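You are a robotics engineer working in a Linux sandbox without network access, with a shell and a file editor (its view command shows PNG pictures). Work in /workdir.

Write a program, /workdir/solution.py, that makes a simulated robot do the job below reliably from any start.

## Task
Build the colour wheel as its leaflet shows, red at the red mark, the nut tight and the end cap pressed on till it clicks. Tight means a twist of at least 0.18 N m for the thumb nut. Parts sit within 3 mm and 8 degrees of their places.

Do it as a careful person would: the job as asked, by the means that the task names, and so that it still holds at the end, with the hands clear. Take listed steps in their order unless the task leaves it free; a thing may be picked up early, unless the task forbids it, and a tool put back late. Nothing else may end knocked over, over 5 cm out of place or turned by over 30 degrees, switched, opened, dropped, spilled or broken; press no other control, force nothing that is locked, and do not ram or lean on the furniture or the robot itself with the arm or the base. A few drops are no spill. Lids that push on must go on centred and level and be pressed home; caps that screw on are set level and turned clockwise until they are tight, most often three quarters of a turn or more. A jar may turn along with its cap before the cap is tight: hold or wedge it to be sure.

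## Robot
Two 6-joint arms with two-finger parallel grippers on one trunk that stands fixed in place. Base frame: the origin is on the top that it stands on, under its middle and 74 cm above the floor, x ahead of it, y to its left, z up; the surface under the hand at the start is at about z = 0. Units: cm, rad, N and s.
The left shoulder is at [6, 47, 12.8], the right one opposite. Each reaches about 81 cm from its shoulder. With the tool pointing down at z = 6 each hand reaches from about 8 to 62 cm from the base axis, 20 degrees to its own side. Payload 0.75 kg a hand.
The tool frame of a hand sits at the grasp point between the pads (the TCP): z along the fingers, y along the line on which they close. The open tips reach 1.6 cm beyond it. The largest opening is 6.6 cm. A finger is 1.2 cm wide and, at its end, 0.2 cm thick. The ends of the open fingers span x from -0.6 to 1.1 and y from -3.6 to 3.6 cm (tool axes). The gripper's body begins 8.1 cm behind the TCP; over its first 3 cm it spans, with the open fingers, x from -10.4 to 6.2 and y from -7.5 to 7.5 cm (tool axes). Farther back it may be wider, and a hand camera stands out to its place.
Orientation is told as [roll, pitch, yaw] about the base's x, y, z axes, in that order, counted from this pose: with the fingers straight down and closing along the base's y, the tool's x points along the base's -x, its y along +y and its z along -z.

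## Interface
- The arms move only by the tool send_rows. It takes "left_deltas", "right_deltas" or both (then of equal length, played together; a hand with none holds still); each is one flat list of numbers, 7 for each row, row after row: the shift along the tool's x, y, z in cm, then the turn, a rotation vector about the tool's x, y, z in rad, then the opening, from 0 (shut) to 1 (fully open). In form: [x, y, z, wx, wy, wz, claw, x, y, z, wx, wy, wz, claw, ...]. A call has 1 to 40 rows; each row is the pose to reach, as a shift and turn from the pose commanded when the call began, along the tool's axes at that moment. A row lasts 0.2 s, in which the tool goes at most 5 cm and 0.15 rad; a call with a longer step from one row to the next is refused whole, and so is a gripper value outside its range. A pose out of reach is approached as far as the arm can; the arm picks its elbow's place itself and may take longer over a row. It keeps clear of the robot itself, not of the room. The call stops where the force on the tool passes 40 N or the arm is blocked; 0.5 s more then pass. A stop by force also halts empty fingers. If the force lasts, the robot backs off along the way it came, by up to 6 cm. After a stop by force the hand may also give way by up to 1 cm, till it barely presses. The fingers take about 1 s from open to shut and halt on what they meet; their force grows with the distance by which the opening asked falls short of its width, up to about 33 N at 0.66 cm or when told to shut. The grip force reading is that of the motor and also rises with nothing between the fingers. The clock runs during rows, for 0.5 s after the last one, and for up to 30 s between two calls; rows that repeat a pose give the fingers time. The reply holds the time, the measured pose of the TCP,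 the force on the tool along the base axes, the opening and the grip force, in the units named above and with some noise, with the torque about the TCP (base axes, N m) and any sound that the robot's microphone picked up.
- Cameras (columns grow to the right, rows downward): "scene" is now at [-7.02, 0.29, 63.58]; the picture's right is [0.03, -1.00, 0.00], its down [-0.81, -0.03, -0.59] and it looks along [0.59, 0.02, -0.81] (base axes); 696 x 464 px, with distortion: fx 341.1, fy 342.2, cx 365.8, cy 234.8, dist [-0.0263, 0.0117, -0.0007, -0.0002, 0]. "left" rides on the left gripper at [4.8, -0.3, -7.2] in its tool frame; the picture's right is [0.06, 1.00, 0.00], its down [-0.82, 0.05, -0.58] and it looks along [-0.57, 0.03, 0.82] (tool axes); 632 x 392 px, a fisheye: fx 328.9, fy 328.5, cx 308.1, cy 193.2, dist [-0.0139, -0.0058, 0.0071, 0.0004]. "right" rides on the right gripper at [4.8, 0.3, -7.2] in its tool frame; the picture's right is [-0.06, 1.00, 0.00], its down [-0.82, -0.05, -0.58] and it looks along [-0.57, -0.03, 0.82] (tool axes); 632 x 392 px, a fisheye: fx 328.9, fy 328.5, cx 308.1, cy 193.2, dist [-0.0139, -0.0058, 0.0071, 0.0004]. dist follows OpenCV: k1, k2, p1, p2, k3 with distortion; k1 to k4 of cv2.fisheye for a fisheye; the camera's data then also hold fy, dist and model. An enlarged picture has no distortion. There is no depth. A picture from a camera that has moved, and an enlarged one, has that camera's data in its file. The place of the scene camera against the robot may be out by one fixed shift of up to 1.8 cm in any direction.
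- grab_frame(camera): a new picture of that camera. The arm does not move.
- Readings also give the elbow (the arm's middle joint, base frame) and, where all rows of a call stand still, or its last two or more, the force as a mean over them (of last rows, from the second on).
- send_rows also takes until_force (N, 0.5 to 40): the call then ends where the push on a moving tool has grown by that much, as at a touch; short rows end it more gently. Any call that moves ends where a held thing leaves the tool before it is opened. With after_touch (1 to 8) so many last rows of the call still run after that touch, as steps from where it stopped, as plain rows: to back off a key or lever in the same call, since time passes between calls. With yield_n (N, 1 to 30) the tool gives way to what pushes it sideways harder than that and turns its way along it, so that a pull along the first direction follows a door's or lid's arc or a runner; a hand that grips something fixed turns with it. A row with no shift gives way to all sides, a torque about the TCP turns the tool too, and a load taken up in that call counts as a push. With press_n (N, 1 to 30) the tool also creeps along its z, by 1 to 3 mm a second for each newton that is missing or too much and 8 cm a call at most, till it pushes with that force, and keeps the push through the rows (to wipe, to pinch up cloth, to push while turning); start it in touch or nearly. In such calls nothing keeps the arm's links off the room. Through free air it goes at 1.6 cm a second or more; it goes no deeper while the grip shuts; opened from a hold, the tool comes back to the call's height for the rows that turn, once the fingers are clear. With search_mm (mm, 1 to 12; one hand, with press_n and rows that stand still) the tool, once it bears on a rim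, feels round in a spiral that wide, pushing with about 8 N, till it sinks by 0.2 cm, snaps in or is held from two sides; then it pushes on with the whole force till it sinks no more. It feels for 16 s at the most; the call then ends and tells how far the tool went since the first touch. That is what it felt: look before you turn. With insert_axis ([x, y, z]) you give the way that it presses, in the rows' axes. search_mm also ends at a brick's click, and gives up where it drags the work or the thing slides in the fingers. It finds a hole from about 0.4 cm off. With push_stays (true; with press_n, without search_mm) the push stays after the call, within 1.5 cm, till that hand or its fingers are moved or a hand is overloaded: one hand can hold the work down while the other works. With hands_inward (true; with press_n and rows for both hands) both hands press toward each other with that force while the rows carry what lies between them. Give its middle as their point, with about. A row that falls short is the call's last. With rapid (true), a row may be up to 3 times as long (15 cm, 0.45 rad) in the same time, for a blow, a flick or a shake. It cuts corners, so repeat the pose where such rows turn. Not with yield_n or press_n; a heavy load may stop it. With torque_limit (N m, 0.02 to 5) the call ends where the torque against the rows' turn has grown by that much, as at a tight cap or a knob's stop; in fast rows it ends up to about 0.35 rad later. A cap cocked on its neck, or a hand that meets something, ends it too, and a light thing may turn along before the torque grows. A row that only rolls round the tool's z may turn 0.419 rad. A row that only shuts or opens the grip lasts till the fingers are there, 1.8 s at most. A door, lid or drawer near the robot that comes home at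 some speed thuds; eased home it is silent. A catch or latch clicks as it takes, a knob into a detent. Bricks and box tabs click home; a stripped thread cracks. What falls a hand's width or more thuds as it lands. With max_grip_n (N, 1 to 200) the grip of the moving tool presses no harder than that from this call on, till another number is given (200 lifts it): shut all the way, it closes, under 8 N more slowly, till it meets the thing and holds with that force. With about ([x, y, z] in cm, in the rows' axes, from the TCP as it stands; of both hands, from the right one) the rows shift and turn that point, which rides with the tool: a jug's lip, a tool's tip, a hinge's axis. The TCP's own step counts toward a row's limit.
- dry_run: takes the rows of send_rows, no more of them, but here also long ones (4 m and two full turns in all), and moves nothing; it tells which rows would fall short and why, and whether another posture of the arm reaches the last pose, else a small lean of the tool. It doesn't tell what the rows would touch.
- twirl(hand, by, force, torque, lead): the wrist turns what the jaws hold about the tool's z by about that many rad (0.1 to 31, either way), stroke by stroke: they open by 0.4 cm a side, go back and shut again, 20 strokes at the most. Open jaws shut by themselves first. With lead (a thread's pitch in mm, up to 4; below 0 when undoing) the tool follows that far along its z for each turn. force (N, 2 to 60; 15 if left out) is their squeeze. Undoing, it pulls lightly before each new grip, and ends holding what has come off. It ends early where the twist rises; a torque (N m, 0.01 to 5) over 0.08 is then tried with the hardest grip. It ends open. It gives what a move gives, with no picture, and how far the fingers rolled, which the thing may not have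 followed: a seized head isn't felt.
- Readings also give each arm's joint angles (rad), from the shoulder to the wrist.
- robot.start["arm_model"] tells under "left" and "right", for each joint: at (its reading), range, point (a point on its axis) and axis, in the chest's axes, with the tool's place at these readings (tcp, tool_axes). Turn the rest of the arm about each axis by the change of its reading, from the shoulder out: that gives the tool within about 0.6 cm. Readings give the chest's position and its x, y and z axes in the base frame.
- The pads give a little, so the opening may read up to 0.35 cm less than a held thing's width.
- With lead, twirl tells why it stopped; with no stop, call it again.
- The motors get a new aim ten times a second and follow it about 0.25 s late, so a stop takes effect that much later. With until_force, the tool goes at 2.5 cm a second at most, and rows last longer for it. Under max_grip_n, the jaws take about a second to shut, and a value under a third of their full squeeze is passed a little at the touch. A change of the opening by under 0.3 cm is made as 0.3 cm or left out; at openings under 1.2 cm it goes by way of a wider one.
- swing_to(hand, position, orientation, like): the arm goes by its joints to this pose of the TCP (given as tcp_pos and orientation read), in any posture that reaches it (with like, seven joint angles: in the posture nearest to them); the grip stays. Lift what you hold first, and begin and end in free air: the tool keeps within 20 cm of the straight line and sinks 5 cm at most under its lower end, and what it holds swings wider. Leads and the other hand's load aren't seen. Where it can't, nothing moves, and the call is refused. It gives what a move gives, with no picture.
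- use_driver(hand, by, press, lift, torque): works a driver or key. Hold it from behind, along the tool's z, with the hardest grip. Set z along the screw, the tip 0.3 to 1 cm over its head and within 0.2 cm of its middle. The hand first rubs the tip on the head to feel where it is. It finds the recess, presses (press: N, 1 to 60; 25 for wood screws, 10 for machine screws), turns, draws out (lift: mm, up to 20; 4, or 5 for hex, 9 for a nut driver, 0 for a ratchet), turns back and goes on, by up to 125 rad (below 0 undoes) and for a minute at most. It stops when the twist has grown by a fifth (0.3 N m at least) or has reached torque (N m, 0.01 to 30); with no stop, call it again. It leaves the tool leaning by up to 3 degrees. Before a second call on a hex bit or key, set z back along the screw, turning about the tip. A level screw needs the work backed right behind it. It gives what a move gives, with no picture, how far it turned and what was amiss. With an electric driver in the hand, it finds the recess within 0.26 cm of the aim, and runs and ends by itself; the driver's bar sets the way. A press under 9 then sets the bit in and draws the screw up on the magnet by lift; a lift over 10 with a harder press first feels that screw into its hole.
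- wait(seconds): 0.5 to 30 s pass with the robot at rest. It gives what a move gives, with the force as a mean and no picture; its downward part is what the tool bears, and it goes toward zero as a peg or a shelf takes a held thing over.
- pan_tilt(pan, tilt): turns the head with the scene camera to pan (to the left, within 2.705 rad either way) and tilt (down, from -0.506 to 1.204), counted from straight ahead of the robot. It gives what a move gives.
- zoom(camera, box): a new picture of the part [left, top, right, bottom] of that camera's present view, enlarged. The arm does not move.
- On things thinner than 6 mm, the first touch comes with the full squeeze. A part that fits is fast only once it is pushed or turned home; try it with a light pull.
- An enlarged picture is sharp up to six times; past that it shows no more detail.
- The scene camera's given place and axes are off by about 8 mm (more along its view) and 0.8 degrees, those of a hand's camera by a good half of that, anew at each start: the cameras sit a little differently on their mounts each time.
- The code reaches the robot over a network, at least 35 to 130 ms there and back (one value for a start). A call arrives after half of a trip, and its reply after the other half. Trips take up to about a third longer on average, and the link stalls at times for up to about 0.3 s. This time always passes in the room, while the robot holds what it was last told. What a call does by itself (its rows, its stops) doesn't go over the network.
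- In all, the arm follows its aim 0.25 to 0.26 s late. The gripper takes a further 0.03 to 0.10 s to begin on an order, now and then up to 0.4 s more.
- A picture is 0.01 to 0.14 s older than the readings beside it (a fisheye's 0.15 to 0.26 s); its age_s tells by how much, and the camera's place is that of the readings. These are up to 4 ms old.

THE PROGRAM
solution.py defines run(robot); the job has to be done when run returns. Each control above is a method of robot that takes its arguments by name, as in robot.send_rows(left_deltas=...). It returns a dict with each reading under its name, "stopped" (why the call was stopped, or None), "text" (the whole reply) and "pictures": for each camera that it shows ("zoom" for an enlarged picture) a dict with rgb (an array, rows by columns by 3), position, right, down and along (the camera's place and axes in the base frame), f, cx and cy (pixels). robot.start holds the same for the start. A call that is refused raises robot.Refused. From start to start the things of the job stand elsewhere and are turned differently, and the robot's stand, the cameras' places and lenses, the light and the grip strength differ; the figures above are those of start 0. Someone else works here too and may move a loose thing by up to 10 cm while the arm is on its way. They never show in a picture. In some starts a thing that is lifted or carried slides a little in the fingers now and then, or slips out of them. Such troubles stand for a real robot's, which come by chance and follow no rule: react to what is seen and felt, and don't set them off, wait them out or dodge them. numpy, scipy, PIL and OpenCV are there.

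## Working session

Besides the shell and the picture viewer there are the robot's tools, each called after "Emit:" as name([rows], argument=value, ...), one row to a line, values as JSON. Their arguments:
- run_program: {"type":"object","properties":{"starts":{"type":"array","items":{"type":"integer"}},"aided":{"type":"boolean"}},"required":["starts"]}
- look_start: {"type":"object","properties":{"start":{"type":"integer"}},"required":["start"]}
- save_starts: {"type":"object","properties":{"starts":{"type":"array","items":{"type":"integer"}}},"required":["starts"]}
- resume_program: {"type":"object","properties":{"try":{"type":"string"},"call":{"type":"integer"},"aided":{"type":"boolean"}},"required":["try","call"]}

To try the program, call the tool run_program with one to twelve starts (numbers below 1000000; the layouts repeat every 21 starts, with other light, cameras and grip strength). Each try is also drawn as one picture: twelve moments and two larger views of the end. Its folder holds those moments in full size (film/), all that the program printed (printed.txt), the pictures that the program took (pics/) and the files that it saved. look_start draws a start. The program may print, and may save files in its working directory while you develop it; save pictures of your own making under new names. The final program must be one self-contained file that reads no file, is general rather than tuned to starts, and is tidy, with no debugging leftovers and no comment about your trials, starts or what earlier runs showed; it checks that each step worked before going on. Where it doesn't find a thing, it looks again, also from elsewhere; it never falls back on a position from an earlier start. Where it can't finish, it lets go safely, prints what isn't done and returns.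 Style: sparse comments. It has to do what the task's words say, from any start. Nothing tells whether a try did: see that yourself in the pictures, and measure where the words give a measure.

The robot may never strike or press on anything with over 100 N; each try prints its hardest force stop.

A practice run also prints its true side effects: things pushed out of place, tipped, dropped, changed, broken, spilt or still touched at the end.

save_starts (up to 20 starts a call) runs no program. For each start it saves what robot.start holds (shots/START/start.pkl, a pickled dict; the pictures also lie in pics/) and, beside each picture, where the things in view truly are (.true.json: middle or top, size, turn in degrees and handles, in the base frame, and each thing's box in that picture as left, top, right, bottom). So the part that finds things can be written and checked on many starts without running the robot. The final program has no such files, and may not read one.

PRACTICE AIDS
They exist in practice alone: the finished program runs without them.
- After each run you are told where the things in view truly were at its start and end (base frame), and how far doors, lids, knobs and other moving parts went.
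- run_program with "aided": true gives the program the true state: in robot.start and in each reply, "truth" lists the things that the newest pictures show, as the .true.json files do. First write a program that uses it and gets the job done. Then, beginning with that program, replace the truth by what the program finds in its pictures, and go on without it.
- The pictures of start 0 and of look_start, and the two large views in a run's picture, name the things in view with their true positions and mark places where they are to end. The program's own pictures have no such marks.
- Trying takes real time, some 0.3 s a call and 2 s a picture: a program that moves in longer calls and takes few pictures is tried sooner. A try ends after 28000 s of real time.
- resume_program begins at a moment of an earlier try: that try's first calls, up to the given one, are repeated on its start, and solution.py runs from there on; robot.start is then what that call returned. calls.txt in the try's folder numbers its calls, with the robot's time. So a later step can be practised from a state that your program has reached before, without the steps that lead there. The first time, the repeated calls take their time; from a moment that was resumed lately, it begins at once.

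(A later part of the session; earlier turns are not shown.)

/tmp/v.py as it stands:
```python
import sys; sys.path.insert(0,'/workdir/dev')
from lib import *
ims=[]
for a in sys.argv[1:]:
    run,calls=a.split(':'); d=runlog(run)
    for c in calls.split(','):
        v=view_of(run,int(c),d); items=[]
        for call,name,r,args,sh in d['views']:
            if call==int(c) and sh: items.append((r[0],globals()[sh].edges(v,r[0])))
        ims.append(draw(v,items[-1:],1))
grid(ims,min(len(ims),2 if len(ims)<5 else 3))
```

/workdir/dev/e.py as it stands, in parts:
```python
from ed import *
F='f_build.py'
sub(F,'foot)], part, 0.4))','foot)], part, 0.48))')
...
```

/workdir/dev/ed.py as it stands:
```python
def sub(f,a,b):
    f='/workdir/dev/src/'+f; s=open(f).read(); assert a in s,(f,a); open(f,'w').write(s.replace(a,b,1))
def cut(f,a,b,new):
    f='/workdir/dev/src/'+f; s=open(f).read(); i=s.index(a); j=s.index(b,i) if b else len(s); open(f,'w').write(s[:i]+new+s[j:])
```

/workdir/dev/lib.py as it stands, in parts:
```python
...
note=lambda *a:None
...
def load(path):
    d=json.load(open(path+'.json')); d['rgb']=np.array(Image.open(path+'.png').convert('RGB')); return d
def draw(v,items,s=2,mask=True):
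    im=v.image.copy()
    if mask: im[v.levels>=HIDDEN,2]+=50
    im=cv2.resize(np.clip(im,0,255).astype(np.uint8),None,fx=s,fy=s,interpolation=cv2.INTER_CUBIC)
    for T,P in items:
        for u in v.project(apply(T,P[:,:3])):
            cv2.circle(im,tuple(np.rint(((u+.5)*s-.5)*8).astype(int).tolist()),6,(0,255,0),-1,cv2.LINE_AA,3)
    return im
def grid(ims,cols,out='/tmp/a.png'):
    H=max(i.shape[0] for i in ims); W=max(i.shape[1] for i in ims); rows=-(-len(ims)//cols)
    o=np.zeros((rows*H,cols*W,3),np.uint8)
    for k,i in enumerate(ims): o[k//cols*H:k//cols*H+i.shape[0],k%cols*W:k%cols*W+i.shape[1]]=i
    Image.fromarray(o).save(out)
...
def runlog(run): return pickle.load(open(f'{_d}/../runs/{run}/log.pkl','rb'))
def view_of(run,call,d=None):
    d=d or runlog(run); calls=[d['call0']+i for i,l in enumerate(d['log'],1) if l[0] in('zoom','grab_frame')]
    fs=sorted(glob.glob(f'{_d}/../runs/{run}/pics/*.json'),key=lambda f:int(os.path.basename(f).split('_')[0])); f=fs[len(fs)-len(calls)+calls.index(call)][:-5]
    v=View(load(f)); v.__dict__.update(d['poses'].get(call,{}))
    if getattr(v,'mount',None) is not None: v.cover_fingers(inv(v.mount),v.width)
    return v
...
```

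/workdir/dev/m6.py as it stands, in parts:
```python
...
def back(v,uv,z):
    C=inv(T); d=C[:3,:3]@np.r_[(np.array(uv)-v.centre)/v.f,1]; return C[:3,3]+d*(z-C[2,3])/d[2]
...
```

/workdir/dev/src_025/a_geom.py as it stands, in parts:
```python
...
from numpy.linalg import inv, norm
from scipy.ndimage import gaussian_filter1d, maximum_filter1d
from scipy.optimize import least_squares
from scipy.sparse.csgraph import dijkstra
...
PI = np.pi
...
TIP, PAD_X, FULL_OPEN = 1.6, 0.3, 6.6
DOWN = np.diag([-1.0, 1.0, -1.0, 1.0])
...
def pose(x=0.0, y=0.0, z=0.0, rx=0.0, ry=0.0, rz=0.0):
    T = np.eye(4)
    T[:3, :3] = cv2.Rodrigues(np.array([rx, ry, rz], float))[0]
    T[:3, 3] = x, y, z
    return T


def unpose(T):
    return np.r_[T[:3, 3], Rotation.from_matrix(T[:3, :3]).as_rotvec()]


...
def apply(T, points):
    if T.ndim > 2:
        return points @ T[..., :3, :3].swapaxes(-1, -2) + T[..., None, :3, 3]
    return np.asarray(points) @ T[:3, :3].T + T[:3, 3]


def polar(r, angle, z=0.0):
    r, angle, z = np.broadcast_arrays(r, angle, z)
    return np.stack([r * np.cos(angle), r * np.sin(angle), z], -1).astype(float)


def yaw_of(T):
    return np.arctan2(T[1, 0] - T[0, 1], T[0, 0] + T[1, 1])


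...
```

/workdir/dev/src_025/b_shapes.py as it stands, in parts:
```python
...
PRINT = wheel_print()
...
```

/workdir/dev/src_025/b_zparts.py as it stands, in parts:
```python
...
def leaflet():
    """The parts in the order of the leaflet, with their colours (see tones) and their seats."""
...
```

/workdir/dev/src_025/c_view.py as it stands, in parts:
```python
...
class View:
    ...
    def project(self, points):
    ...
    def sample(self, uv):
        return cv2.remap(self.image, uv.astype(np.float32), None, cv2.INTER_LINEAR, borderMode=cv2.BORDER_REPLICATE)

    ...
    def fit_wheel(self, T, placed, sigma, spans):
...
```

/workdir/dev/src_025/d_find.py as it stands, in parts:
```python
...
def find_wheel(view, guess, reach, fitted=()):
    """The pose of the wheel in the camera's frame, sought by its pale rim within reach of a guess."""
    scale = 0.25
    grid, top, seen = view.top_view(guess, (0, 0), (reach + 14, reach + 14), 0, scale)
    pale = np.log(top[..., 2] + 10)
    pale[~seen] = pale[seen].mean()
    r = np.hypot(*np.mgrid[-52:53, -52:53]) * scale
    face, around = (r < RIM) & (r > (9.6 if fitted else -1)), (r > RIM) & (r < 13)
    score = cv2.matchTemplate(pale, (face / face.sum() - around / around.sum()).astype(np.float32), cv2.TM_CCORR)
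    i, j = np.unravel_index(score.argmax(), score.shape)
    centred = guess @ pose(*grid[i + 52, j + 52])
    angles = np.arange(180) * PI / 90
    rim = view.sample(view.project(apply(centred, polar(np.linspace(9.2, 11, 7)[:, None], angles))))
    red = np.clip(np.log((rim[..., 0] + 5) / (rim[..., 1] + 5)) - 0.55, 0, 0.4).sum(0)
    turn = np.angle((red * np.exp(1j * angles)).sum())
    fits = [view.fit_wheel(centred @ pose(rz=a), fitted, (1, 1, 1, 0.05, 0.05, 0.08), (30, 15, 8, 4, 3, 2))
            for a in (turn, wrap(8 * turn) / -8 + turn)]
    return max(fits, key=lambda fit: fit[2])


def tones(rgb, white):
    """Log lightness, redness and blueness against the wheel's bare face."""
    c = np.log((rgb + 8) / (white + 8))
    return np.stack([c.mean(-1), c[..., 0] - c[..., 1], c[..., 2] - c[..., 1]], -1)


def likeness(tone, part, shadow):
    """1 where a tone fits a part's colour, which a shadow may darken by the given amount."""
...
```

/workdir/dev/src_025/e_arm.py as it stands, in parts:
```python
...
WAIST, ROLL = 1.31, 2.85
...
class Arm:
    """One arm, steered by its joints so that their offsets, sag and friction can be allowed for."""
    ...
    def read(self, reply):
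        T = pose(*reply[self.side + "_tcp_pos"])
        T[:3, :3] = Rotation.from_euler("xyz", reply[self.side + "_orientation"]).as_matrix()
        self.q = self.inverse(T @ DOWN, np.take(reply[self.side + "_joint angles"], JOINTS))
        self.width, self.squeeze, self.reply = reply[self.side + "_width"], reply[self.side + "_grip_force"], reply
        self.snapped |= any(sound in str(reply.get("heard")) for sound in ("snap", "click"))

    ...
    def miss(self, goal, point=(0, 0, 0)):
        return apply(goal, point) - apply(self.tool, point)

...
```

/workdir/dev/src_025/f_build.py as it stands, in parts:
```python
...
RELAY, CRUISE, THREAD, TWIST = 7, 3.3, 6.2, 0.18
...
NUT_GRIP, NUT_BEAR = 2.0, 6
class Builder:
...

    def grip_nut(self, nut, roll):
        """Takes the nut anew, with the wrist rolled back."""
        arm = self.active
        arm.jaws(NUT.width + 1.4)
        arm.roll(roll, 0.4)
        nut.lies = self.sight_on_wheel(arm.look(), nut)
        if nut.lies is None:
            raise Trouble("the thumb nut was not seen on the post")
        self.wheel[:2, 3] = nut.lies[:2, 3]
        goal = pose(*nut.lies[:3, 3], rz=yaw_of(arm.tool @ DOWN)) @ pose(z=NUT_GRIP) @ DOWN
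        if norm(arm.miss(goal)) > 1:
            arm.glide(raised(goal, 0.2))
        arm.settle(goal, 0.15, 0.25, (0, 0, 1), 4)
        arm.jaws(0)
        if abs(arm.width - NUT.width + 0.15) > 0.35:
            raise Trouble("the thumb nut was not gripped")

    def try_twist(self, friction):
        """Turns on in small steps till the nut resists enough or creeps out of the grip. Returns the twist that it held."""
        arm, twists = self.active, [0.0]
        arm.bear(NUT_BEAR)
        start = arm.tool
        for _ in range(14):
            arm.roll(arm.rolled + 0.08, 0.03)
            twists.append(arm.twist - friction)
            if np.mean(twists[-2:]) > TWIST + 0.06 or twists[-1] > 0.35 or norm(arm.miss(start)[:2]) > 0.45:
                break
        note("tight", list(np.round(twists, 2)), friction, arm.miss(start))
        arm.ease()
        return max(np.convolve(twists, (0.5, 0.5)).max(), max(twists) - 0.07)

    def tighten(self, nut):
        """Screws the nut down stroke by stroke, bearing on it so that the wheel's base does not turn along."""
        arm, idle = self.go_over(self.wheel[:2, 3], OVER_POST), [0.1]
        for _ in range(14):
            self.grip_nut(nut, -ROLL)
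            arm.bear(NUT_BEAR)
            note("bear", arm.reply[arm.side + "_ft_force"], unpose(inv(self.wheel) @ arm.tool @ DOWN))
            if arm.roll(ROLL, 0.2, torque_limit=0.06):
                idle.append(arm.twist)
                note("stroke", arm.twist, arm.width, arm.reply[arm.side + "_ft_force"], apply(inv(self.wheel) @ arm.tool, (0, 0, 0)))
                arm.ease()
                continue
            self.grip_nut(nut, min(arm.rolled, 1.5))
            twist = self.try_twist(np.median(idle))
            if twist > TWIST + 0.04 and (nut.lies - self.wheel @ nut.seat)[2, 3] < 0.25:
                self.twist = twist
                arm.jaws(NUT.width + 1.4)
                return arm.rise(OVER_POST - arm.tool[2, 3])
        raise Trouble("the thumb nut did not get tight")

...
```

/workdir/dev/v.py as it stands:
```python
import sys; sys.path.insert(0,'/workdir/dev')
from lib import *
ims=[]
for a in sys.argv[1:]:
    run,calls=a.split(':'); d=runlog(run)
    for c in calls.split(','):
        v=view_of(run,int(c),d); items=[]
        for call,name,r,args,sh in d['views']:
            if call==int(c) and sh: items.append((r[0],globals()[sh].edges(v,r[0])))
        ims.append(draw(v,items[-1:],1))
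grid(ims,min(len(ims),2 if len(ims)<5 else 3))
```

```bash
cd /workdir/dev; export OMP_NUM_THREADS=1 OPENBLAS_NUM_THREADS=1; cat > nut2.py <<'P'
from lib import *
import re
for run in sys.argv[1:]:
    run=os.path.basename(run); d=runlog(run); t=open(f'../runs/{run}/notes.txt').read()
    for m in re.finditer(r'#(\d+) tight',t):
        e=int(m[1]); s=e
        while d['log'][s-1-d['call0']][0]!='grab_frame': s-=1
        side=d['log'][s-1-d['call0']][1]['camera']; st=d['states'][max(k for k in d['states'] if k!='ready')]
        a=Arm.__new__(Arm); a.__dict__.update(st['arms'][side=='left'])
        fits=[r for c,name,r,args,sh in d['views'] if c==s and sh=='NUT']; N=d['poses'][s]['pose']@max(fits,key=lambda r:r[1])[0]
        out=[]
        for i in range(s,e+1):
            n,k,r=d['log'][i-1-d['call0']]
            if n=='send_rows' and r[side+'_grip_force']>5:
                a.read(r); out.append(np.r_[(inv(a.tool)@N)[:3,3],a.width,a.twist])
        out=np.array(out); print(run,'grip',a.squeeze); print(out[1:].T.round(2))
P
python nut2.py ../runs/020_start1 ../runs/020_start7 ../runs/024* ../runs/025*
```

```text
020_start1 grip 32.5
[[ 0.02 -0.06 -0.04 -0.03 -0.03]
 [ 0.02  0.02  0.02  0.05  0.05]
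 [ 1.76  1.77  1.72  1.68  1.67]
 [ 2.76  2.71  2.69  2.69  2.69]
 [-0.16  0.04  0.23  0.4   0.45]]
020_start7 grip 31.0
[[-0.14 -0.14 -0.15]
 [-0.03 -0.01 -0.01]
 [ 1.81  1.76  1.74]
 [ 2.69  2.7   2.7 ]
 [-0.17  0.32  0.46]]
024_start17 grip 32.7
[[-0.   -0.11 -0.19 -0.14 -0.14 -0.13 -0.14]
 [ 0.01 -0.    0.01  0.02  0.02  0.02  0.03]
 [ 1.78  1.79  1.79  1.76  1.75  1.74  1.74]
 [ 2.81  2.77  2.71  2.67  2.67  2.71  2.71]
 [-0.07  0.04  0.18  0.25  0.33  0.32  0.47]]
024_start2 grip 33.5
[[ 0.07  0.08  0.08  0.07]
 [ 0.15  0.14  0.14  0.14]
 [ 1.89  1.89  1.87  1.87]
 [ 2.68  2.68  2.69  2.69]
 [-0.05  0.36  0.41  0.46]]
024_start6 grip 22.8
[[-0.05 -0.05  0.03  0.04]
 [-0.02 -0.01  0.    0.01]
 [ 1.74  1.74  1.73  1.71]
 [ 2.78  2.73  2.7   2.7 ]
 [-0.17  0.05  0.31  0.46]]
024_start9 grip 25.3
[[ 0.01  0.03 -0.02 -0.11 -0.21 -0.21 -0.2  -0.27 -0.34 -0.45 -0.7  -0.69 -0.74 -0.66 -0.66]
 [ 0.08  0.08  0.05  0.01 -0.01 -0.    0.02  0.05  0.09  0.12  0.38  0.45  0.45  0.55  0.59]
 [ 1.99  1.96  1.92  1.85  1.88  1.86  1.84  1.83  1.86  1.85  1.6   1.6   1.58  1.63  1.56]
 [ 2.9   2.9   2.84  2.77  2.71  2.67  2.71  2.71  2.71  2.67  0.    0.    0.    0.    0.  ]
 [-0.02  0.21 -0.07 -0.01  0.12  0.24  0.36  0.36  0.35  0.32  0.11  0.06  0.15  0.11  0.12]]
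025_start10 grip 23.8
[[ 0.09  0.09  0.04 -0.07 -0.08 -0.09 -0.1  -0.12 -0.18 -0.28 -0.39 -0.48]
 [-0.01 -0.02 -0.05 -0.08 -0.09 -0.08 -0.06 -0.05 -0.07 -0.08 -0.08 -0.08]
 [ 1.96  1.92  1.87  1.85  1.82  1.8   1.78  1.77  1.77  1.77  1.78  1.77]
 [ 2.9   2.9   2.82  2.74  2.7   2.7   2.7   2.7   2.72  2.75  2.77  2.74]
 [ 0.03  0.2   0.01  0.08  0.15  0.19  0.25  0.33  0.34  0.3   0.3   0.31]]
025_start11 grip 20.6
[[ 0.08  0.07  0.1 ]
 [-0.04 -0.04 -0.06]
 [ 1.8   1.81  1.8 ]
 [ 2.72  2.72  2.72]
 [ 0.01  0.35  0.39]]
025_start12 grip 33.2
[[-0.13 -0.16 -0.24]
 [ 0.01  0.   -0.  ]
 [ 1.82  1.82  1.82]
 [ 2.71  2.71  2.75]
 [ 0.06  0.44  0.38]]
025_start15 grip 29.3
[[ 0.08  0.07  0.06]
 [-0.02 -0.03 -0.06]
 [ 1.83  1.83  1.82]
 [ 2.73  2.73  2.73]
 [ 0.13  0.33  0.42]]
025_start23 grip 22.3
[[-0.03 -0.12 -0.2  -0.34 -0.48]
 [ 0.    0.01 -0.02 -0.04 -0.06]
 [ 1.84  1.81  1.82  1.82  1.84]
 [ 2.75  2.78  2.81  2.84  2.75]
 [ 0.05  0.33  0.32  0.14  0.16]]
```

```bash
cd /workdir/dev; export OMP_NUM_THREADS=1 OPENBLAS_NUM_THREADS=1; python - <<'P'
from ed import *
sub('f_build.py','''    def grip_nut(self, nut, roll):
        """Takes the nut anew, with the wrist rolled back."""''','''    def grip_nut(self, nut, roll, off_axis):
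        """Takes the nut anew, with the wrist rolled back. It turns true on the tool's axis, but holds best mid-pad."""''')
sub('f_build.py','''@ pose(z=NUT_GRIP) @ DOWN
''','''@ pose(off_axis, 0, NUT_GRIP) @ DOWN
''')
sub('f_build.py','self.grip_nut(nut, -ROLL)','self.grip_nut(nut, -ROLL, 0.05)')
sub('f_build.py','self.grip_nut(nut, min(arm.rolled, 1.5))','self.grip_nut(nut, min(arm.rolled, 1.5), PAD_X - 0.05)')
sub('f_build.py','> TWIST + 0.06 or twists[-1] > 0.35 or norm(arm.miss(start)[:2]) > 0.45','> TWIST + 0.1 or twists[-1] > 0.36 or norm(arm.miss(start)[:2]) > 0.55')
sub('f_build.py','list(np.round(twists, 2))','np.round(twists, 2).tolist()')
P
n(){ awk -F'[# ]' -v a=$2 -v b=$3 '$2>=a && $2<=b' ../runs/$1/notes.txt | grep -v -E "miss|way" | cut -c1-170; echo; }; n 025_start23 343 372; n 025_start10 0 30 | grep -v found;  n 025_start12 50 105; n 025_start12 445 470
```

```text
#344 hold [-0.06  0.12 -0.02 -0.81  0.17  0.3 ] 0.98 115
#344 wheel [-0.   -0.06 -0.2   0.19  0.09 -0.02] 0.77 146
#345 over [ 0.05  0.44  2.98  0.08 -0.23  0.29]
#346 between [-0.03  0.29  2.08  0.21 -0.06 -0.16]
#351 aimed [ 0.11  0.2   1.64  0.77 -0.12 -0.14]
#352 in [ 0.15  0.16  1.6   1.1  -0.64 -0.21]
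#353 STOP stopped in row 2 (left hand): it sank and bears again, or is held from two sides; the commanded pose is now the measured one
#353 TEXT the left tool went since the first touch: [-0.03, 0.11, -0.23]
#353 searched [ 0.03  0.1   1.36  0.33 -0.23 -0.6 ]
#356 hold [ 0.15  0.04  0.06  0.26 -5.01  0.65] 0.96 111
#356 wheel [-0.    0.01 -0.21  0.17  0.14 -0.13] 0.78 145
#356 TROUBLE the left hand can't reach its goal
#361 hold [-0.01 -0.1  -0.02 -0.18  0.13  0.02] 0.95 110
#363 set down [ 0.1   0.1  -0.07  0.35 -0.11 -0.02]
#366 plan white block 22.61 left [ -0.15   0.     3.48   0.   -20.05   0.  ] [ 10.14  13.    -1.8    0.29  -0.24 -45.02] [ -16.    -5.    -2.7   -0.    -0.  -135. ] set_d
#369 found white block 0.91 [ 10.05  13.07  -1.86   0.05   0.64 -44.79]
#371 close [ 10.04  13.07  -1.86   0.13   0.54 -44.97] 0.91 1.0

#30 calib right [0.58 0.61 0.7  0.57 0.57 0.74] [32.28 -4.55  2.69  0.    0.    0.01] [ 0.    0.11 -0.09  0.45 -0.45  0.01] [-0.85  0.02  0.57  0.   -0.01 -0.01] 3

#52 STOP stopped in row 22 (right hand): the held thing left the tool; the commanded pose is now the measured one
#52 TROUBLE a part slipped out of the right hand
#58 follow [ -0.     0.08   0.11  -0.04  -0.11 -45.01] 0.7
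#64 found red block 0.52 [ -3.84 -11.01  -0.11  -7.81   4.31 160.93]
#65 plan red block 20.45 right [  -1.96   -0.04    2.28    1.66  -15.05 -166.76] [ -3.84 -11.01  -0.11  -7.81   4.31 160.93] [ -6.  -23.   -1.8   0.    0.  180. ] set_dow
#68 found red block 0.4 [ -3.06 -11.35   0.21 -11.11   7.45 163.15]
#68 TROUBLE the red block is not where it was
#73 follow [  0.     0.08   0.11  -0.03  -0.14 -45.  ] 0.72
#79 found red block 0.51 [ -3.46 -11.21  -1.08   0.96   2.76 159.06]
#80 plan red block 22.71 right [  -4.72   -1.12    2.     -0.     -0.   -112.5 ] [ -3.46 -11.21  -1.08   0.96   2.76 159.06] [ -9.45 -11.2   -0.98   0.85   2.74 155.45] N
#86 at grip [-0.02 -0.01  0.06 -0.12 -0.05  0.2 ]
#92 follow [ 0.03  0.08  0.08 -0.02 -0.22  0.04] 0.79
#98 found red block 0.97 [ -8.96 -11.54  -1.79  -0.02  -0.11 132.59]
#99 plan red block 3.95 right [0.3  0.   1.95 0.   0.   0.  ] [ -8.96 -11.54  -1.79  -0.02  -0.11 132.59] [  7.44  -0.     0.     0.     0.   -90.  ] fit 16.98
#102 found red block 0.9 [ -8.99 -11.51  -1.82  -0.88   0.5  132.25]
#104 close [ -8.98 -11.53  -1.81  -1.43   0.48 132.28] 0.96 0.99

#447 found black block 0.56 [14.9  44.25 -2.44 -2.29 -2.07 -9.47]
#449 close [14.95 44.32 -2.46 -0.83 -2.36 -9.6 ] 0.51 0.93
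#453 at grip [ 0.07  0.05 -0.03 -0.12  0.11  0.04]
#454 width 3.41 33.0
#454 TROUBLE the black block was not gripped
#459 follow [ 0.03  0.23  0.12  0.29 -0.12  0.29] 0.87
#465 found black block 0.97 [ 15.15  43.9   -2.43 -17.15  -2.09 -11.42]
#466 plan black block 5.52 left [ -0.3   0.    3.3   0.    0.  180. ] [ 15.15  43.9   -2.43 -17.15  -2.09 -11.42] [-3.76 -0.    0.    0.    0.   90.  ] fit 26.25
#469 found black block 0.7 [ 14.78  44.21  -2.5   -7.42  -2.51 -10.27]
```

```bash
cd /workdir/dev; export OMP_NUM_THREADS=1 OPENBLAS_NUM_THREADS=1; python - <<'P'
from lib import *
d=runlog('025_start10')
for i,(n,k,r) in enumerate(d['log'][:32],1): print(i,n,[x for x in k if 'deltas' in x] or k,r.get('right_tcp_pos'),r.get('right_joint angles'))
for c,name,r,args,sh in d['views']:
    if c<20: print(c,name,unpose(r[0]),r[1:])
s=pickle.load(open('../shots/10/start.pkl','rb')); print(s['arm_model']['right']['range'])
P
n(){ awk -F'[# ]' -v a=$2 -v b=$3 '$2>=a && $2<=b' ../runs/$1/notes.txt | grep -v -E "miss|way" | cut -c1-170; echo; }; n 025_start15 718 750; grep "found end cap" ../runs/025_start15/notes.txt; n 025_start15 568 590
```

```text
1 send_rows ['right_deltas'] [27.95, -47.26, 24.34] [-0.009, -0.461, 0.0, 1.963, -0.003, 1.639, -0.014]
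2 send_rows ['left_deltas'] [27.94, -47.26, 24.33] [-0.009, -0.461, 0.0, 1.965, -0.003, 1.639, -0.014]
3 pan_tilt {'pan': 0, 'tilt': 1.08} [27.93, -47.27, 24.32] [-0.009, -0.461, 0.0, 1.965, -0.003, 1.637, -0.016]
4 grab_frame {'camera': 'scene'} None None
5 zoom {'camera': 'scene', 'box': [318, 147, 459, 257]} None None
6 send_rows ['right_deltas'] [25.94, -13.44, 19.68] [1.037, 0.108, 0.0, 1.539, -0.003, 1.494, 0.01]
7 grab_frame {'camera': 'right'} None None
8 send_rows ['right_deltas'] [23.88, -1.43, 14.85] [1.281, 0.428, 0.0, 1.253, -0.209, 1.408, 2.358]
9 grab_frame {'camera': 'right'} None None
10 send_rows ['right_deltas'] [26.89, -12.16, 15.54] [1.1, 0.07, 0.0, 1.745, -0.154, 1.157, -0.4]
11 grab_frame {'camera': 'right'} None None
12 send_rows ['right_deltas'] [25.77, -6.52, 14.63] [1.211, 0.243, 0.0, 1.548, -0.229, 1.227, 1.03]
13 grab_frame {'camera': 'right'} None None
14 send_rows ['right_deltas'] [27.83, -47.46, 24.54] [-0.009, -0.468, 0.0, 1.963, -0.012, 1.641, -0.005]
15 send_rows ['left_deltas'] [27.82, -47.46, 24.53] [-0.009, -0.468, 0.0, 1.963, -0.012, 1.641, -0.005]
16 pan_tilt {'pan': 0, 'tilt': 1.08} [27.81, -47.46, 24.52] [-0.01, -0.468, 0.0, 1.963, -0.012, 1.641, -0.005]
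17 grab_frame {'camera': 'scene'} None None
18 zoom {'camera': 'scene', 'box': [318, 147, 459, 257]} None None
19 send_rows ['right_deltas'] [25.89, -13.49, 19.52] [1.04, 0.105, 0.0, 1.55, -0.009, 1.487, 0.016]
20 grab_frame {'camera': 'right'} None None
21 send_rows ['right_deltas'] [23.56, -8.75, 15.33] [1.175, 0.11, 0.0, 1.698, -0.077, 1.148, 1.468]
22 grab_frame {'camera': 'right'} None None
23 send_rows ['right_deltas'] [33.64, -13.54, 15.4] [0.845, 0.141, 0.0, 1.658, 0.086, 1.14, -1.524]
24 grab_frame {'camera': 'right'} None None
25 send_rows ['right_deltas'] [28.71, -10.84, 14.8] [1.011, 0.105, 0.0, 1.73, -0.002, 1.07, -0.019]
26 grab_frame {'camera': 'right'} None None
27 send_rows ['right_deltas'] [22.54, -21.29, 10.02] [1.004, -0.106, 0.0, 2.136, -0.005, 1.066, -0.038]
28 grab_frame {'camera': 'right'} None None
29 send_rows ['right_deltas'] [26.28, -15.08, 13.62] [1.011, 0.274, 0.0, 1.538, -0.012, 1.592, -0.012]
30 grab_frame {'camera': 'right'} None None
31 send_rows ['right_deltas'] [27.77, -47.43, 24.61] [-0.009, -0.466, 0.0, 1.96, -0.012, 1.648, -0.01]
32 send_rows ['left_deltas'] [27.74, -47.44, 24.57] [-0.009, -0.466, 0.0, 1.962, -0.012, 1.648, -0.01]
4 fit_wheel [ 4.309 -8.238 69.317  1.953 -1.957  0.471] (np.float64(0.8441247002398081), np.int64(352))
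4 fit_wheel [ 4.309 -8.238 69.318  1.953 -1.957  0.471] (np.float64(0.841726618705036), np.int64(351))
5 fit_wheel [ 4.375 -8.183 69.368  1.951 -1.954  0.473] (np.float64(0.9737470167064439), np.int64(408))
7 fit_wheel [-0.588 -1.957 27.589 -0.324 -2.905 -0.951] (np.float64(0.6037234042553191), np.int64(227))
7 fit_wheel [-0.592 -1.96  27.594 -0.265  2.921  0.957] (np.float64(0.8063660477453581), np.int64(304))
9 fit_wheel [ 3.623 -3.809 21.959 -2.127 -1.435 -0.754] (np.float64(0.8017241379310345), np.int64(279))
11 fit_wheel [-2.304 -3.98  22.846 -1.065  2.645  1.136] (np.float64(0.8269230769230769), np.int64(301))
13 fit_wheel [ 0.153 -5.275 20.502 -0.787 -2.524 -1.184] (np.float64(0.815625), np.int64(261))
17 fit_wheel [ 4.305 -8.231 69.3    1.953 -1.957  0.472] (np.float64(0.8489208633093526), np.int64(354))
17 fit_wheel [ 4.305 -8.231 69.3    1.953 -1.957  0.471] (np.float64(0.8465227817745803), np.int64(353))
18 fit_wheel [ 4.375 -8.183 69.366  1.951 -1.954  0.473] (np.float64(0.9737470167064439), np.int64(408))
[[-3.05433, 3.05433], [-1.81514, 1.22173], [0.0, 0.0], [0.03491, 3.10669], [-3.05433, 3.05433], [-1.8326, 2.19911], [-3.05433, 3.05433]]
#718 CHECKPOINT 15
#721 plan end cap 6.38 left [  0.04   0.     2.08   0.   -11.46   0.  ] [20.02 23.13 -1.79 -0.01  0.16 -0.3 ] [  0.   -0.    7.3  -0.    0.  -60. ] fit 35.14
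#724 found end cap 0.36 [19.38 23.12 -1.81  0.   -0.27  0.06]
#724 TROUBLE the end cap is not where it was
#729 follow [-0.3   0.74  0.12  0.09 -0.06 -2.32] 0.82
#735 found end cap 0.9 [20.02 23.13 -1.79  0.    0.18 -0.28]
#736 plan end cap 6.9 left [  0.04   0.     2.08   0.   -11.46   0.  ] [ 20.02  23.13  -1.79  -0.11   0.15 -75.28] [  0.   -0.    7.3  -0.    0.  -60. ] fit 36.24
#739 found end cap 0.95 [20.02 23.18 -1.76  0.13  0.26  0.6 ]
#741 close [ 19.98  23.22  -1.74   0.15   0.39 -75.25] 0.96 0.97
#746 at grip [-0.04 -0.03 -0.    0.06 -0.07 -0.24]
#747 width 1.4 28.9

#38 found end cap 0.89 [20.02 23.13 -1.79 -0.01  0.16 -0.3 ]
#724 found end cap 0.36 [19.38 23.12 -1.81  0.   -0.27  0.06]
#735 found end cap 0.9 [20.02 23.13 -1.79  0.    0.18 -0.28]
#739 found end cap 0.95 [20.02 23.18 -1.76  0.13  0.26  0.6 ]
#569 at grip [ 0.05 -0.03  0.11  0.09  0.07 -0.02]
#570 width 2.01 28.9
#573 STOP stopped in row 9 (right hand): the held thing left the tool; the commanded pose is now the measured one
#573 TROUBLE a part slipped out of the right hand
#579 follow [-0.22  0.55  0.11  0.05 -0.2  -1.47] 0.82
#585 found collar 0.82 [  5.16 -11.11  -1.79   0.02  -0.11  -0.  ]
#586 plan collar 3.01 right [0.3  0.   1.78 0.   0.   0.  ] [  5.16 -11.11  -1.79  -0.08  -0.09 105.  ] [ 0.   0.   4.6 -0.  -0.  30. ] fit 26.26
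#589 found collar 0.5 [  5.17 -11.09  -1.77   0.02   0.09  -0.17]
```

```bash
cd /workdir/dev; export OMP_NUM_THREADS=1 OPENBLAS_NUM_THREADS=1; python v.py 025_start15:724,589 025_start10:7 025_start12:68; cat s1.py; grep -h " found " ../runs/02[45]*/notes.txt | awk '{for(i=1;i<=NF;i++) if($i ~ /^[01]\.[0-9]+$/){ if($i<0.7) print; break}}' | cut -c1-90 | grep -v blue
```

```text
# offline: survey and hover detection on recorded runs
from lib import *
import re,time
def truth(run):
    s=int(run.split('start')[1])%21
    W=pose(32.2,.3 if s in (0,4,9,13) else -4.7,2.7)
    try: tr={t['name']:t for t in json.load(open(f'../shots/{s}/pics/000_scene.true.json'))['things']}
    except OSError: return {}
    out={}
    for p in leaflet():
        t=[t for n,t in tr.items() if p.name.split()[0] in n.split()]
        if t: out[p.name]=apply(inv(W),t[0]['centre'])
    return out
def survey(run,d):
    st=d['states']['ready']; b=Builder.__new__(Builder); b.__dict__.update(st['b']); b.parts=leaflet(); b.placed=[]; b.table=table_of(d)
    calls=[i for i,l in enumerate(d['log'][:st['call']],1) if l[0]=='zoom'][-6:]; it=iter(calls)
    b.close_up=lambda *a:view_of(run,next(it),d)
    import lib; fits={}; old=lib.locate
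    def loc(views,part,table):
        r=old(views,part,table); fits[part.name]=r[0]; return r
    lib.locate=loc; b.survey(b.parts,b.whole_table()); lib.locate=old
    tr=truth(run); msg=''
    for p in b.parts:
        e=None if p.lies is None or p.name not in tr else norm(apply(p.lies,(0,0,p.shape.height/2))[:2]-tr[p.name][:2])
        if p.lies is None or fits[p.name]<0.6 or (e or 0)>0.8: msg+=f' {p.name.split()[0]}:{fits[p.name]:.2f}'+(f'/e{e:.1f}' if e is not None else '' if p.lies is None else f'@{p.lies[0,3]:.0f},{p.lies[1,3]:.0f}')
    return msg
def hovers(run,d,only):
    parts={p.name:p for p in leaflet()}; table=table_of(d); msg=''; src=None
    for l in open(f'../runs/{run}/notes.txt'):
        m=re.match(r'#(\d+) plan (\D+) [\d.]+ \w+ \[[^]]*\] \[([^]]*)\]',l)
        if m: src=np.array(m[3].split(),float)
        m=re.match(r'#(\d+) (?:hover|found) (\D+) ([\d.]+)',l)
        if m and src is not None and d['log'][int(m[1])-1-d['call0']][1].get('camera') in ('left','right') and (not only or m[2] in only):
            v=view_of(run,int(m[1]),d); fit,T=locate([(v,src[:2],(3,3),BOARD)],parts[m[2]],table)
            if only or fit<0.7: msg+=f' #{m[1]} {m[2].split()[0]}:{m[3]}>{fit:.2f}'+(f'/d{norm(T[:2,3]-src[:2]):.1f}' if T is not None else '')
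    return msg
if __name__=='__main__':
    mode=sys.argv[1]
    for run in sys.argv[2:]:
        run=os.path.basename(run); d=runlog(run)
        if 'ready' not in d['states']: continue
        print(run, survey(run,d) if mode=='s' else hovers(run,d,[] if mode=='h' else mode.split(',')),flush=True)
#517 found collar 0.59 [ 19.14 -20.95  -1.78   0.14   0.04   0.08]
#616 found brown block 0.59 [  9.03 -16.33  -1.84  -0.29  -0.28 -63.74]
#676 found pointer 0.68 [ 17.71  -3.02  -1.77  -0.78   1.11 108.2 ]
#717 found collar 0.6 [ 17.02 -13.52  -1.77  -0.11   0.01  -0.01]
#113 found yellow block 0.24 [ -5.58  19.99  -1.72   0.4    0.06 -95.93]
#539 found collar 0.67 [ 14.93 -14.18  -1.79  -0.07  -0.04  -0.03]
#38 found grey block 0.36 [ 13.39 -36.8   -1.83   0.09   1.04 -45.58]
#38 found collar 0.63 [  3.78 -16.19  -1.78   0.    -0.11   0.11]
#38 found end cap 0.43 [17.04 23.76 -1.81 -0.    0.03 -0.02]
#503 found collar 0.62 [ 19.38 -15.41  -1.77  -0.1    0.07   0.17]
#516 found thumb nut 0.68 [ 17.45 -20.45  -1.76   0.01   0.1   -0.15]
#38 found black block 0.57 [ 15.    43.42  -2.56   0.82  26.58 166.57]
#64 found red block 0.52 [ -3.84 -11.01  -0.11  -7.81   4.31 160.93]
#68 found red block 0.4 [ -3.06 -11.35   0.21 -11.11   7.45 163.15]
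#79 found red block 0.51 [ -3.46 -11.21  -1.08   0.96   2.76 159.06]
#443 found black block 0.63 [ 14.53  43.95  -2.63  -6.54  -0.01 -10.07]
#447 found black block 0.56 [14.9  44.25 -2.44 -2.29 -2.07 -9.47]
#589 found collar 0.5 [  5.17 -11.09  -1.77   0.02   0.09  -0.17]
#724 found end cap 0.36 [19.38 23.12 -1.81  0.   -0.27  0.06]
#530 found pointer 0.63 [ 17.7   -3.06  -1.85  -0.92   0.83 108.3 ]
#580 found collar 0.59 [ 17.03 -13.52  -1.77   0.12  -0.08  -0.01]
```

View /tmp/a.png

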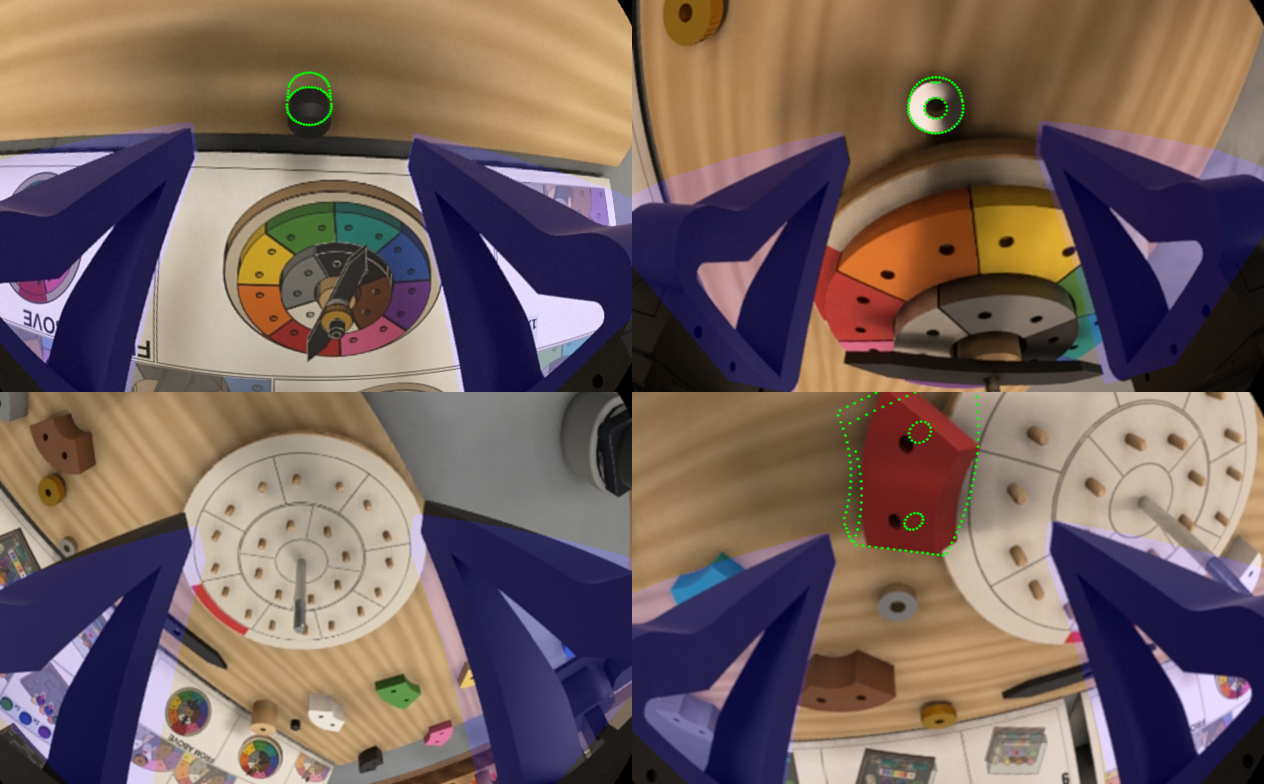

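```bash
cd /workdir/dev; export OMP_NUM_THREADS=1 OPENBLAS_NUM_THREADS=1; cat > slips.py <<'P'
from lib import *
import re
for f in sorted(glob.glob('../runs/*/notes.txt')):
    run=f.split('/')[2]
    if run<sys.argv[1]: continue
    L=open(f).read().splitlines(); done=sum('CHECKPOINT' in l for l in L); out=[]
    for i,l in enumerate(L):
        if 'TROUBLE' in l and ('slip' in l or 'slid' in l):
            part=[x for x in L[:i] if ' plan ' in x][-1].split(' plan ')[1].split('[')[0]; c=int(l[1:].split()[0])
            d=runlog(run); n,k,r=d['log'][c-1-d['call0']]
            side=part.split()[-1]; nxt=[x for x in L[i:] if ' found ' in x or 'set down' in x][:1]
            out.append(f"    {l[:50]} | {part} | {r.get(side+'_tcp_pos')} {r.get('heard')} | {nxt[0][:85] if nxt else ''}")
    print(run,done,*out,sep='\n' if out else ' ')
P
python slips.py 014
```

```text
014_start0 8
015_start0 0
016_start0 3
017_start0 2
018_start1 9
018_start2 9
018_start3 5
018_start4 12
019_start1
13
    #152 TROUBLE the yellow block slid in the fingers | yellow block 5.73 right  | None None | #158 set down [-0.01  0.06 -0.02  0.14  0.03  0.1 ]
019_start2 13
019_start6
17
    #482 TROUBLE the thumb nut slid in the fingers | thumb nut 2.28 right  | None None | #488 set down [ 0.02 -0.1  -0.04 -0.21  0.06 -0.04]
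019_start7
1
    #67 TROUBLE the red block slipped out | red block 22.76 right  | None None | 
    #105 TROUBLE the red block slipped out | red block 22.5 right  | None None | 
    #130 TROUBLE the red block slipped out | red block 24.5 right  | None None | 
    #155 TROUBLE the red block slipped out | red block 22.95 right  | None None | 
    #179 TROUBLE the red block slipped out | red block 22.68 right  | None None | 
    #202 TROUBLE the red block slipped out | red block 22.9 right  | None None | 
    #225 TROUBLE the red block slipped out | red block 22.31 right  | None None | 
020_start1
18
    #375 TROUBLE a part slipped out of the left hand | white block 20.69 left  | [42.41, 15.71, 9.08] None | #387 found white block 0.96 [  9.84  20.89  -1.77   0.07  -0.23 -84.12]
020_start2 6
020_start6 17
020_start7 18
021_start2 0
022_start2 0
023_start2 0
024_start17 18
024_start2 18
024_start6 18
024_start9 18
025_start10 18
025_start11 18
025_start12
18
    #52 TROUBLE a part slipped out of the right hand | red block 3.68 right  | [30.35, -15.13, 10.24] None | #64 found red block 0.52 [ -3.84 -11.01  -0.11  -7.81   4.31 160.93]
    #185 TROUBLE the yellow block slid in the fingers | yellow block 6.59 right  | None None | #192 set down [-0.02  0.01 -0.02 -0.06  0.28 -0.03]
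025_start15
18
    #323 TROUBLE the pink block slid in the fingers | pink block 4.59 left  | None None | #331 set down [ 0.1   0.12 -0.03  0.22 -0.24 -0.18]
    #465 TROUBLE a part slipped out of the right hand | brown block 3.58 right  | [47.74, -26.02, 5.93] None | #477 found brown block 0.98 [ 15.63 -21.57  -1.84   0.25  -0.68 -76.57]
    #573 TROUBLE a part slipped out of the right hand | collar 2.67 right  | [34.86, -11.52, 12.17] None | #585 found collar 0.82 [  5.16 -11.11  -1.79   0.02  -0.11  -0.  ]
025_start23 18
```

```bash
cd /workdir/dev; export OMP_NUM_THREADS=1 OPENBLAS_NUM_THREADS=1; python - <<'P'
from ed import *
cut('d_find.py','''    angles = np.arange(180) * PI / 90
''','''def tones(''','''    angles = np.arange(180) * PI / 90

    def marked(T):
        """For each turn of the wheel, how much of the red mark shows where it belongs."""
        rim = view.sample(view.project(apply(T, polar(np.linspace(9.4, 10.8, 6)[:, None], angles))))
        red = (tones(rim, np.median(rim[2:4], (0, 1)))[..., 1] > 0.6).mean(0)
        return uniform_filter1d(np.minimum(2 * red, 1), 21, mode="wrap")

    fits = [view.fit_wheel(centred @ pose(rz=turn), fitted, (1, 1, 1, 0.05, 0.05, 0.08), (30, 15, 8, 4, 3, 2))
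            for turn in (0, angles[marked(centred).argmax()])]
    unturned, turned = (count * (0.5 + marked(T)[0]) for T, _, count in fits)
    note("turned", unturned, turned, [marked(T)[0] for T, _, _ in fits])
    return fits[turned > 1.25 * unturned]


''')
sub('a_geom.py','maximum_filter1d\n','maximum_filter1d, uniform_filter1d\n')
sub('d_find.py','''    return fits[turned > 1.25 * unturned]''','''    return fits[1] if turned > 1.25 * unturned else fits[0]''')
P
cat > w2.py <<'P'
from lib import *
import lib,re
msg=[]
lib.note=lambda *a:msg.append(a)
for run in sys.argv[1:]:
    run=os.path.basename(run); d=runlog(run); parts=leaflet(); out=''
    calls=sorted({c for c,name,r,args,sh in d['views'] if name=='fit_wheel' and sum(c==x[0] and x[1]==name for x in d['views'])>1 and (c<40 or d['log'][c-1][1].get('camera')=='scene')})
    for c in calls:
        v=view_of(run,c,d); n=sum(s['call']<c for k,s in d['states'].items() if k!='ready'); fitted=[(p.shape,p.seat) for p in parts[:n]]
        g=inv(v.pose) if getattr(v,'pose',None) is not None else inv(v.stated)@pose(33,0,2.7)
        res=[]
        for turn in (0,.4,PI/4,-PI/2,2.5):
            T,share,count=find_wheel(v,g@pose(rz=turn),13 if v.model!='fisheye' else 7,fitted); res.append(np.degrees(yaw_of(inv(g)@T)))
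            if turn==0: m=msg[-1]; s0=share
        out+=f' | {c}/{n}:{s0:.2f} m{m[3][0]:.1f} '+','.join(f'{x:.0f}' for x in res)
    print(run,out,flush=True)
P
(python w2.py ../runs/025* > /tmp/pa.txt 2>&1 & python w2.py ../runs/024* > /tmp/pb.txt 2>&1; wait); cat /tmp/pa.txt /tmp/pb.txt
```

```text
025_start10  | 4/0:0.84 m1.0 0,0,0,0,0 | 7/0:0.92 m1.0 -0,24,45,-90,145 | 17/0:0.85 m1.0 0,0,0,0,0 | 20/0:0.93 m1.0 0,23,45,-90,135 | 33/0:0.92 m1.0 0,0,0,0,0 | 45/0:0.86 m1.0 0,0,0,0,0
025_start11  | 4/0:0.84 m0.9 -0,-0,-0,-0,-0 | 7/0:0.85 m1.0 -2,-2,-2,-2,-2 | 20/0:0.98 m0.3 -2,-36,43,-92,-36 | 32/0:0.83 m0.9 0,0,0,0,0
025_start12  | 4/0:0.80 m1.0 -0,-0,-0,-0,-0 | 7/0:0.92 m1.0 1,1,1,1,1 | 20/0:0.91 m1.0 1,1,1,1,1 | 32/0:0.80 m1.0 0,0,0,0,0 | 58/0:0.77 m1.0 0,0,0,0,0 | 73/0:0.75 m1.0 0,0,0,0,0 | 92/0:0.79 m1.0 0,0,0,0,0 | 459/10:0.88 m1.0 0,0,0,0,0
025_start15  | 4/0:0.86 m1.0 0,0,0,0,0 | 7/0:0.89 m0.6 -0,24,45,-90,135 | 20/0:0.92 m1.0 -4,-4,-4,-4,-4 | 32/0:0.87 m0.9 0,0,0,0,0 | 248/6:0.86 m1.0 0,0,0,0,0 | 269/6:0.85 m1.0 0,0,0,0,0 | 471/11:0.82 m1.0 -2,-2,-2,-2,-2 | 579/14:0.82 m0.8 -2,-2,-2,-2,-2 | 729/16:0.82 m0.8 -2,-2,-2,-2,-2
025_start23  | 4/0:0.87 m1.0 0,0,0,0,0 | 7/0:0.90 m0.7 -1,23,44,-91,144 | 20/0:0.91 m1.0 -1,21,44,-91,134 | 32/0:0.86 m1.0 0,0,0,0,0 | 200/5:0.88 m1.0 -0,-0,-0,-0,-0 | 220/5:0.88 m1.0 -0,-0,-0,-0,-0
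024_start17  | 4/0:0.76 m0.9 0,0,-0,-0,-0 | 7/0:0.91 m1.0 1,1,1,1,1 | 20/0:0.88 m1.0 0,0,0,0,0 | 32/0:0.77 m0.9 0,0,0,0,0
024_start2  | 4/0:0.85 m1.0 0,0,0,0,0 | 7/0:0.92 m1.0 -1,-1,-1,-1,-1 | 20/0:0.89 m1.0 -2,-2,-2,-2,-2 | 32/0:0.85 m1.0 0,0,0,0,0 | 207/5:0.87 m1.0 0,0,0,0,0 | 222/5:0.87 m1.0 0,0,0,0,0 | 254/5:0.87 m1.0 0,0,0,0,0 | 269/5:0.88 m1.0 0,0,0,0,0 | 284/5:0.87 m1.0 0,0,0,0,0 | 316/5:0.88 m1.0 0,0,0,0,0 | 334/5:0.88 m1.0 0,0,0,0,0 | 349/5:0.88 m1.0 0,0,0,0,0 | 381/5:0.87 m1.0 0,0,0,0,0 | 397/5:0.87 m1.0 0,0,0,0,0
024_start6  | 4/0:0.86 m1.0 -0,-0,-0,-0,-0 | 7/0:0.91 m1.0 -2,-2,-2,-2,-2 | 20/0:0.91 m1.0 -0,-0,-0,-0,-0 | 32/0:0.84 m1.0 0,0,0,0,0 | 118/2:0.89 m1.0 0,0,0,0,0
024_start9  | 4/0:0.87 m1.0 0,0,0,0,0 | 7/0:0.89 m1.0 -1,-1,-1,-1,-1 | 20/0:0.86 m0.9 -2,-2,-2,-12,-2 | 32/0:0.86 m1.0 0,0,0,0,0 | 205/5:0.89 m0.9 -0,-0,-0,-0,-0 | 231/5:0.89 m0.9 -0,-0,-0,-0,-0 | 263/5:0.89 m0.9 -0,-0,-0,-0,-0
```

```bash
cd /workdir/dev; export OMP_NUM_THREADS=1 OPENBLAS_NUM_THREADS=1; python - <<'P'
from lib import *
ims=[]
for run,c in (('025_start10',7),('025_start11',20),('025_start15',7),('025_start23',20)):
    v=view_of(run,c); T,share,_=find_wheel(v,inv(v.pose),7)
    angles=np.arange(180)*PI/90
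    rim=v.sample(v.project(apply(T,polar(np.linspace(9.4,10.8,6)[:,None],angles))))
    w=np.median(rim[2:4],(0,1)); t=tones(rim,w)[...,1]; print(run,w,np.round(t[2,::6],1), rim[2,0], (v.pose@T)[:3,3])
    ims.append(draw(v,[(T,PRINT)],1,False))
grid(ims,2)
P
```

```text
025_start10 [208.106 196.594 176.191] [ 1.  1. -0. -0. -0. -0. -0. -0. -0. -0. -0. -0.  0. -0.  0. -0.  0.  0.  0.  0.  0.  0.  0.  0. -0.  0.  0. -0.  0.  1.] [189.66   59.66   54.312] [ 0.299 -1.558 -1.863]
025_start11 [213.766 192.951 166.511] [ 0.   0.   0.   0.1 -0.  -0.  -0.  -0.  -0.  -0.   0.   0.   0.  -0.   0.   0.  -0.  -0.  -0.  -0.  -0.  -0.  -0.  -0.  -0.  -0.  -0.  -0.  -0.   1. ] [34.    29.    25.105] [2.36  3.266 0.178]
025_start15 [227.748 198.857 168.044] [ 1.   1.   0.  -0.   0.  -0.  -0.  -0.  -0.  -0.  -0.  -0.   0.  -0.   0.  -0.  -0.   0.  -0.   0.  -0.   0.   0.  -0.   0.   0.1  0.  -0.  -0.   0. ] [212.195  62.922  53.195] [ 1.823 -0.948 -2.007]
025_start23 [213.707 194.938 161.125] [ 1.1  1.  -0.  -0.  -0.  -0.  -0.  -0.  -0.   0.  -0.   0.  -0.  -0.   0.   0.  -0.  -0.  -0.  -0.  -0.  -0.  -0.  -0.  -0.  -0.   0.   0.  -0.   1. ] [201.947  58.312  48.312] [ 0.567  0.255 -2.637]
```

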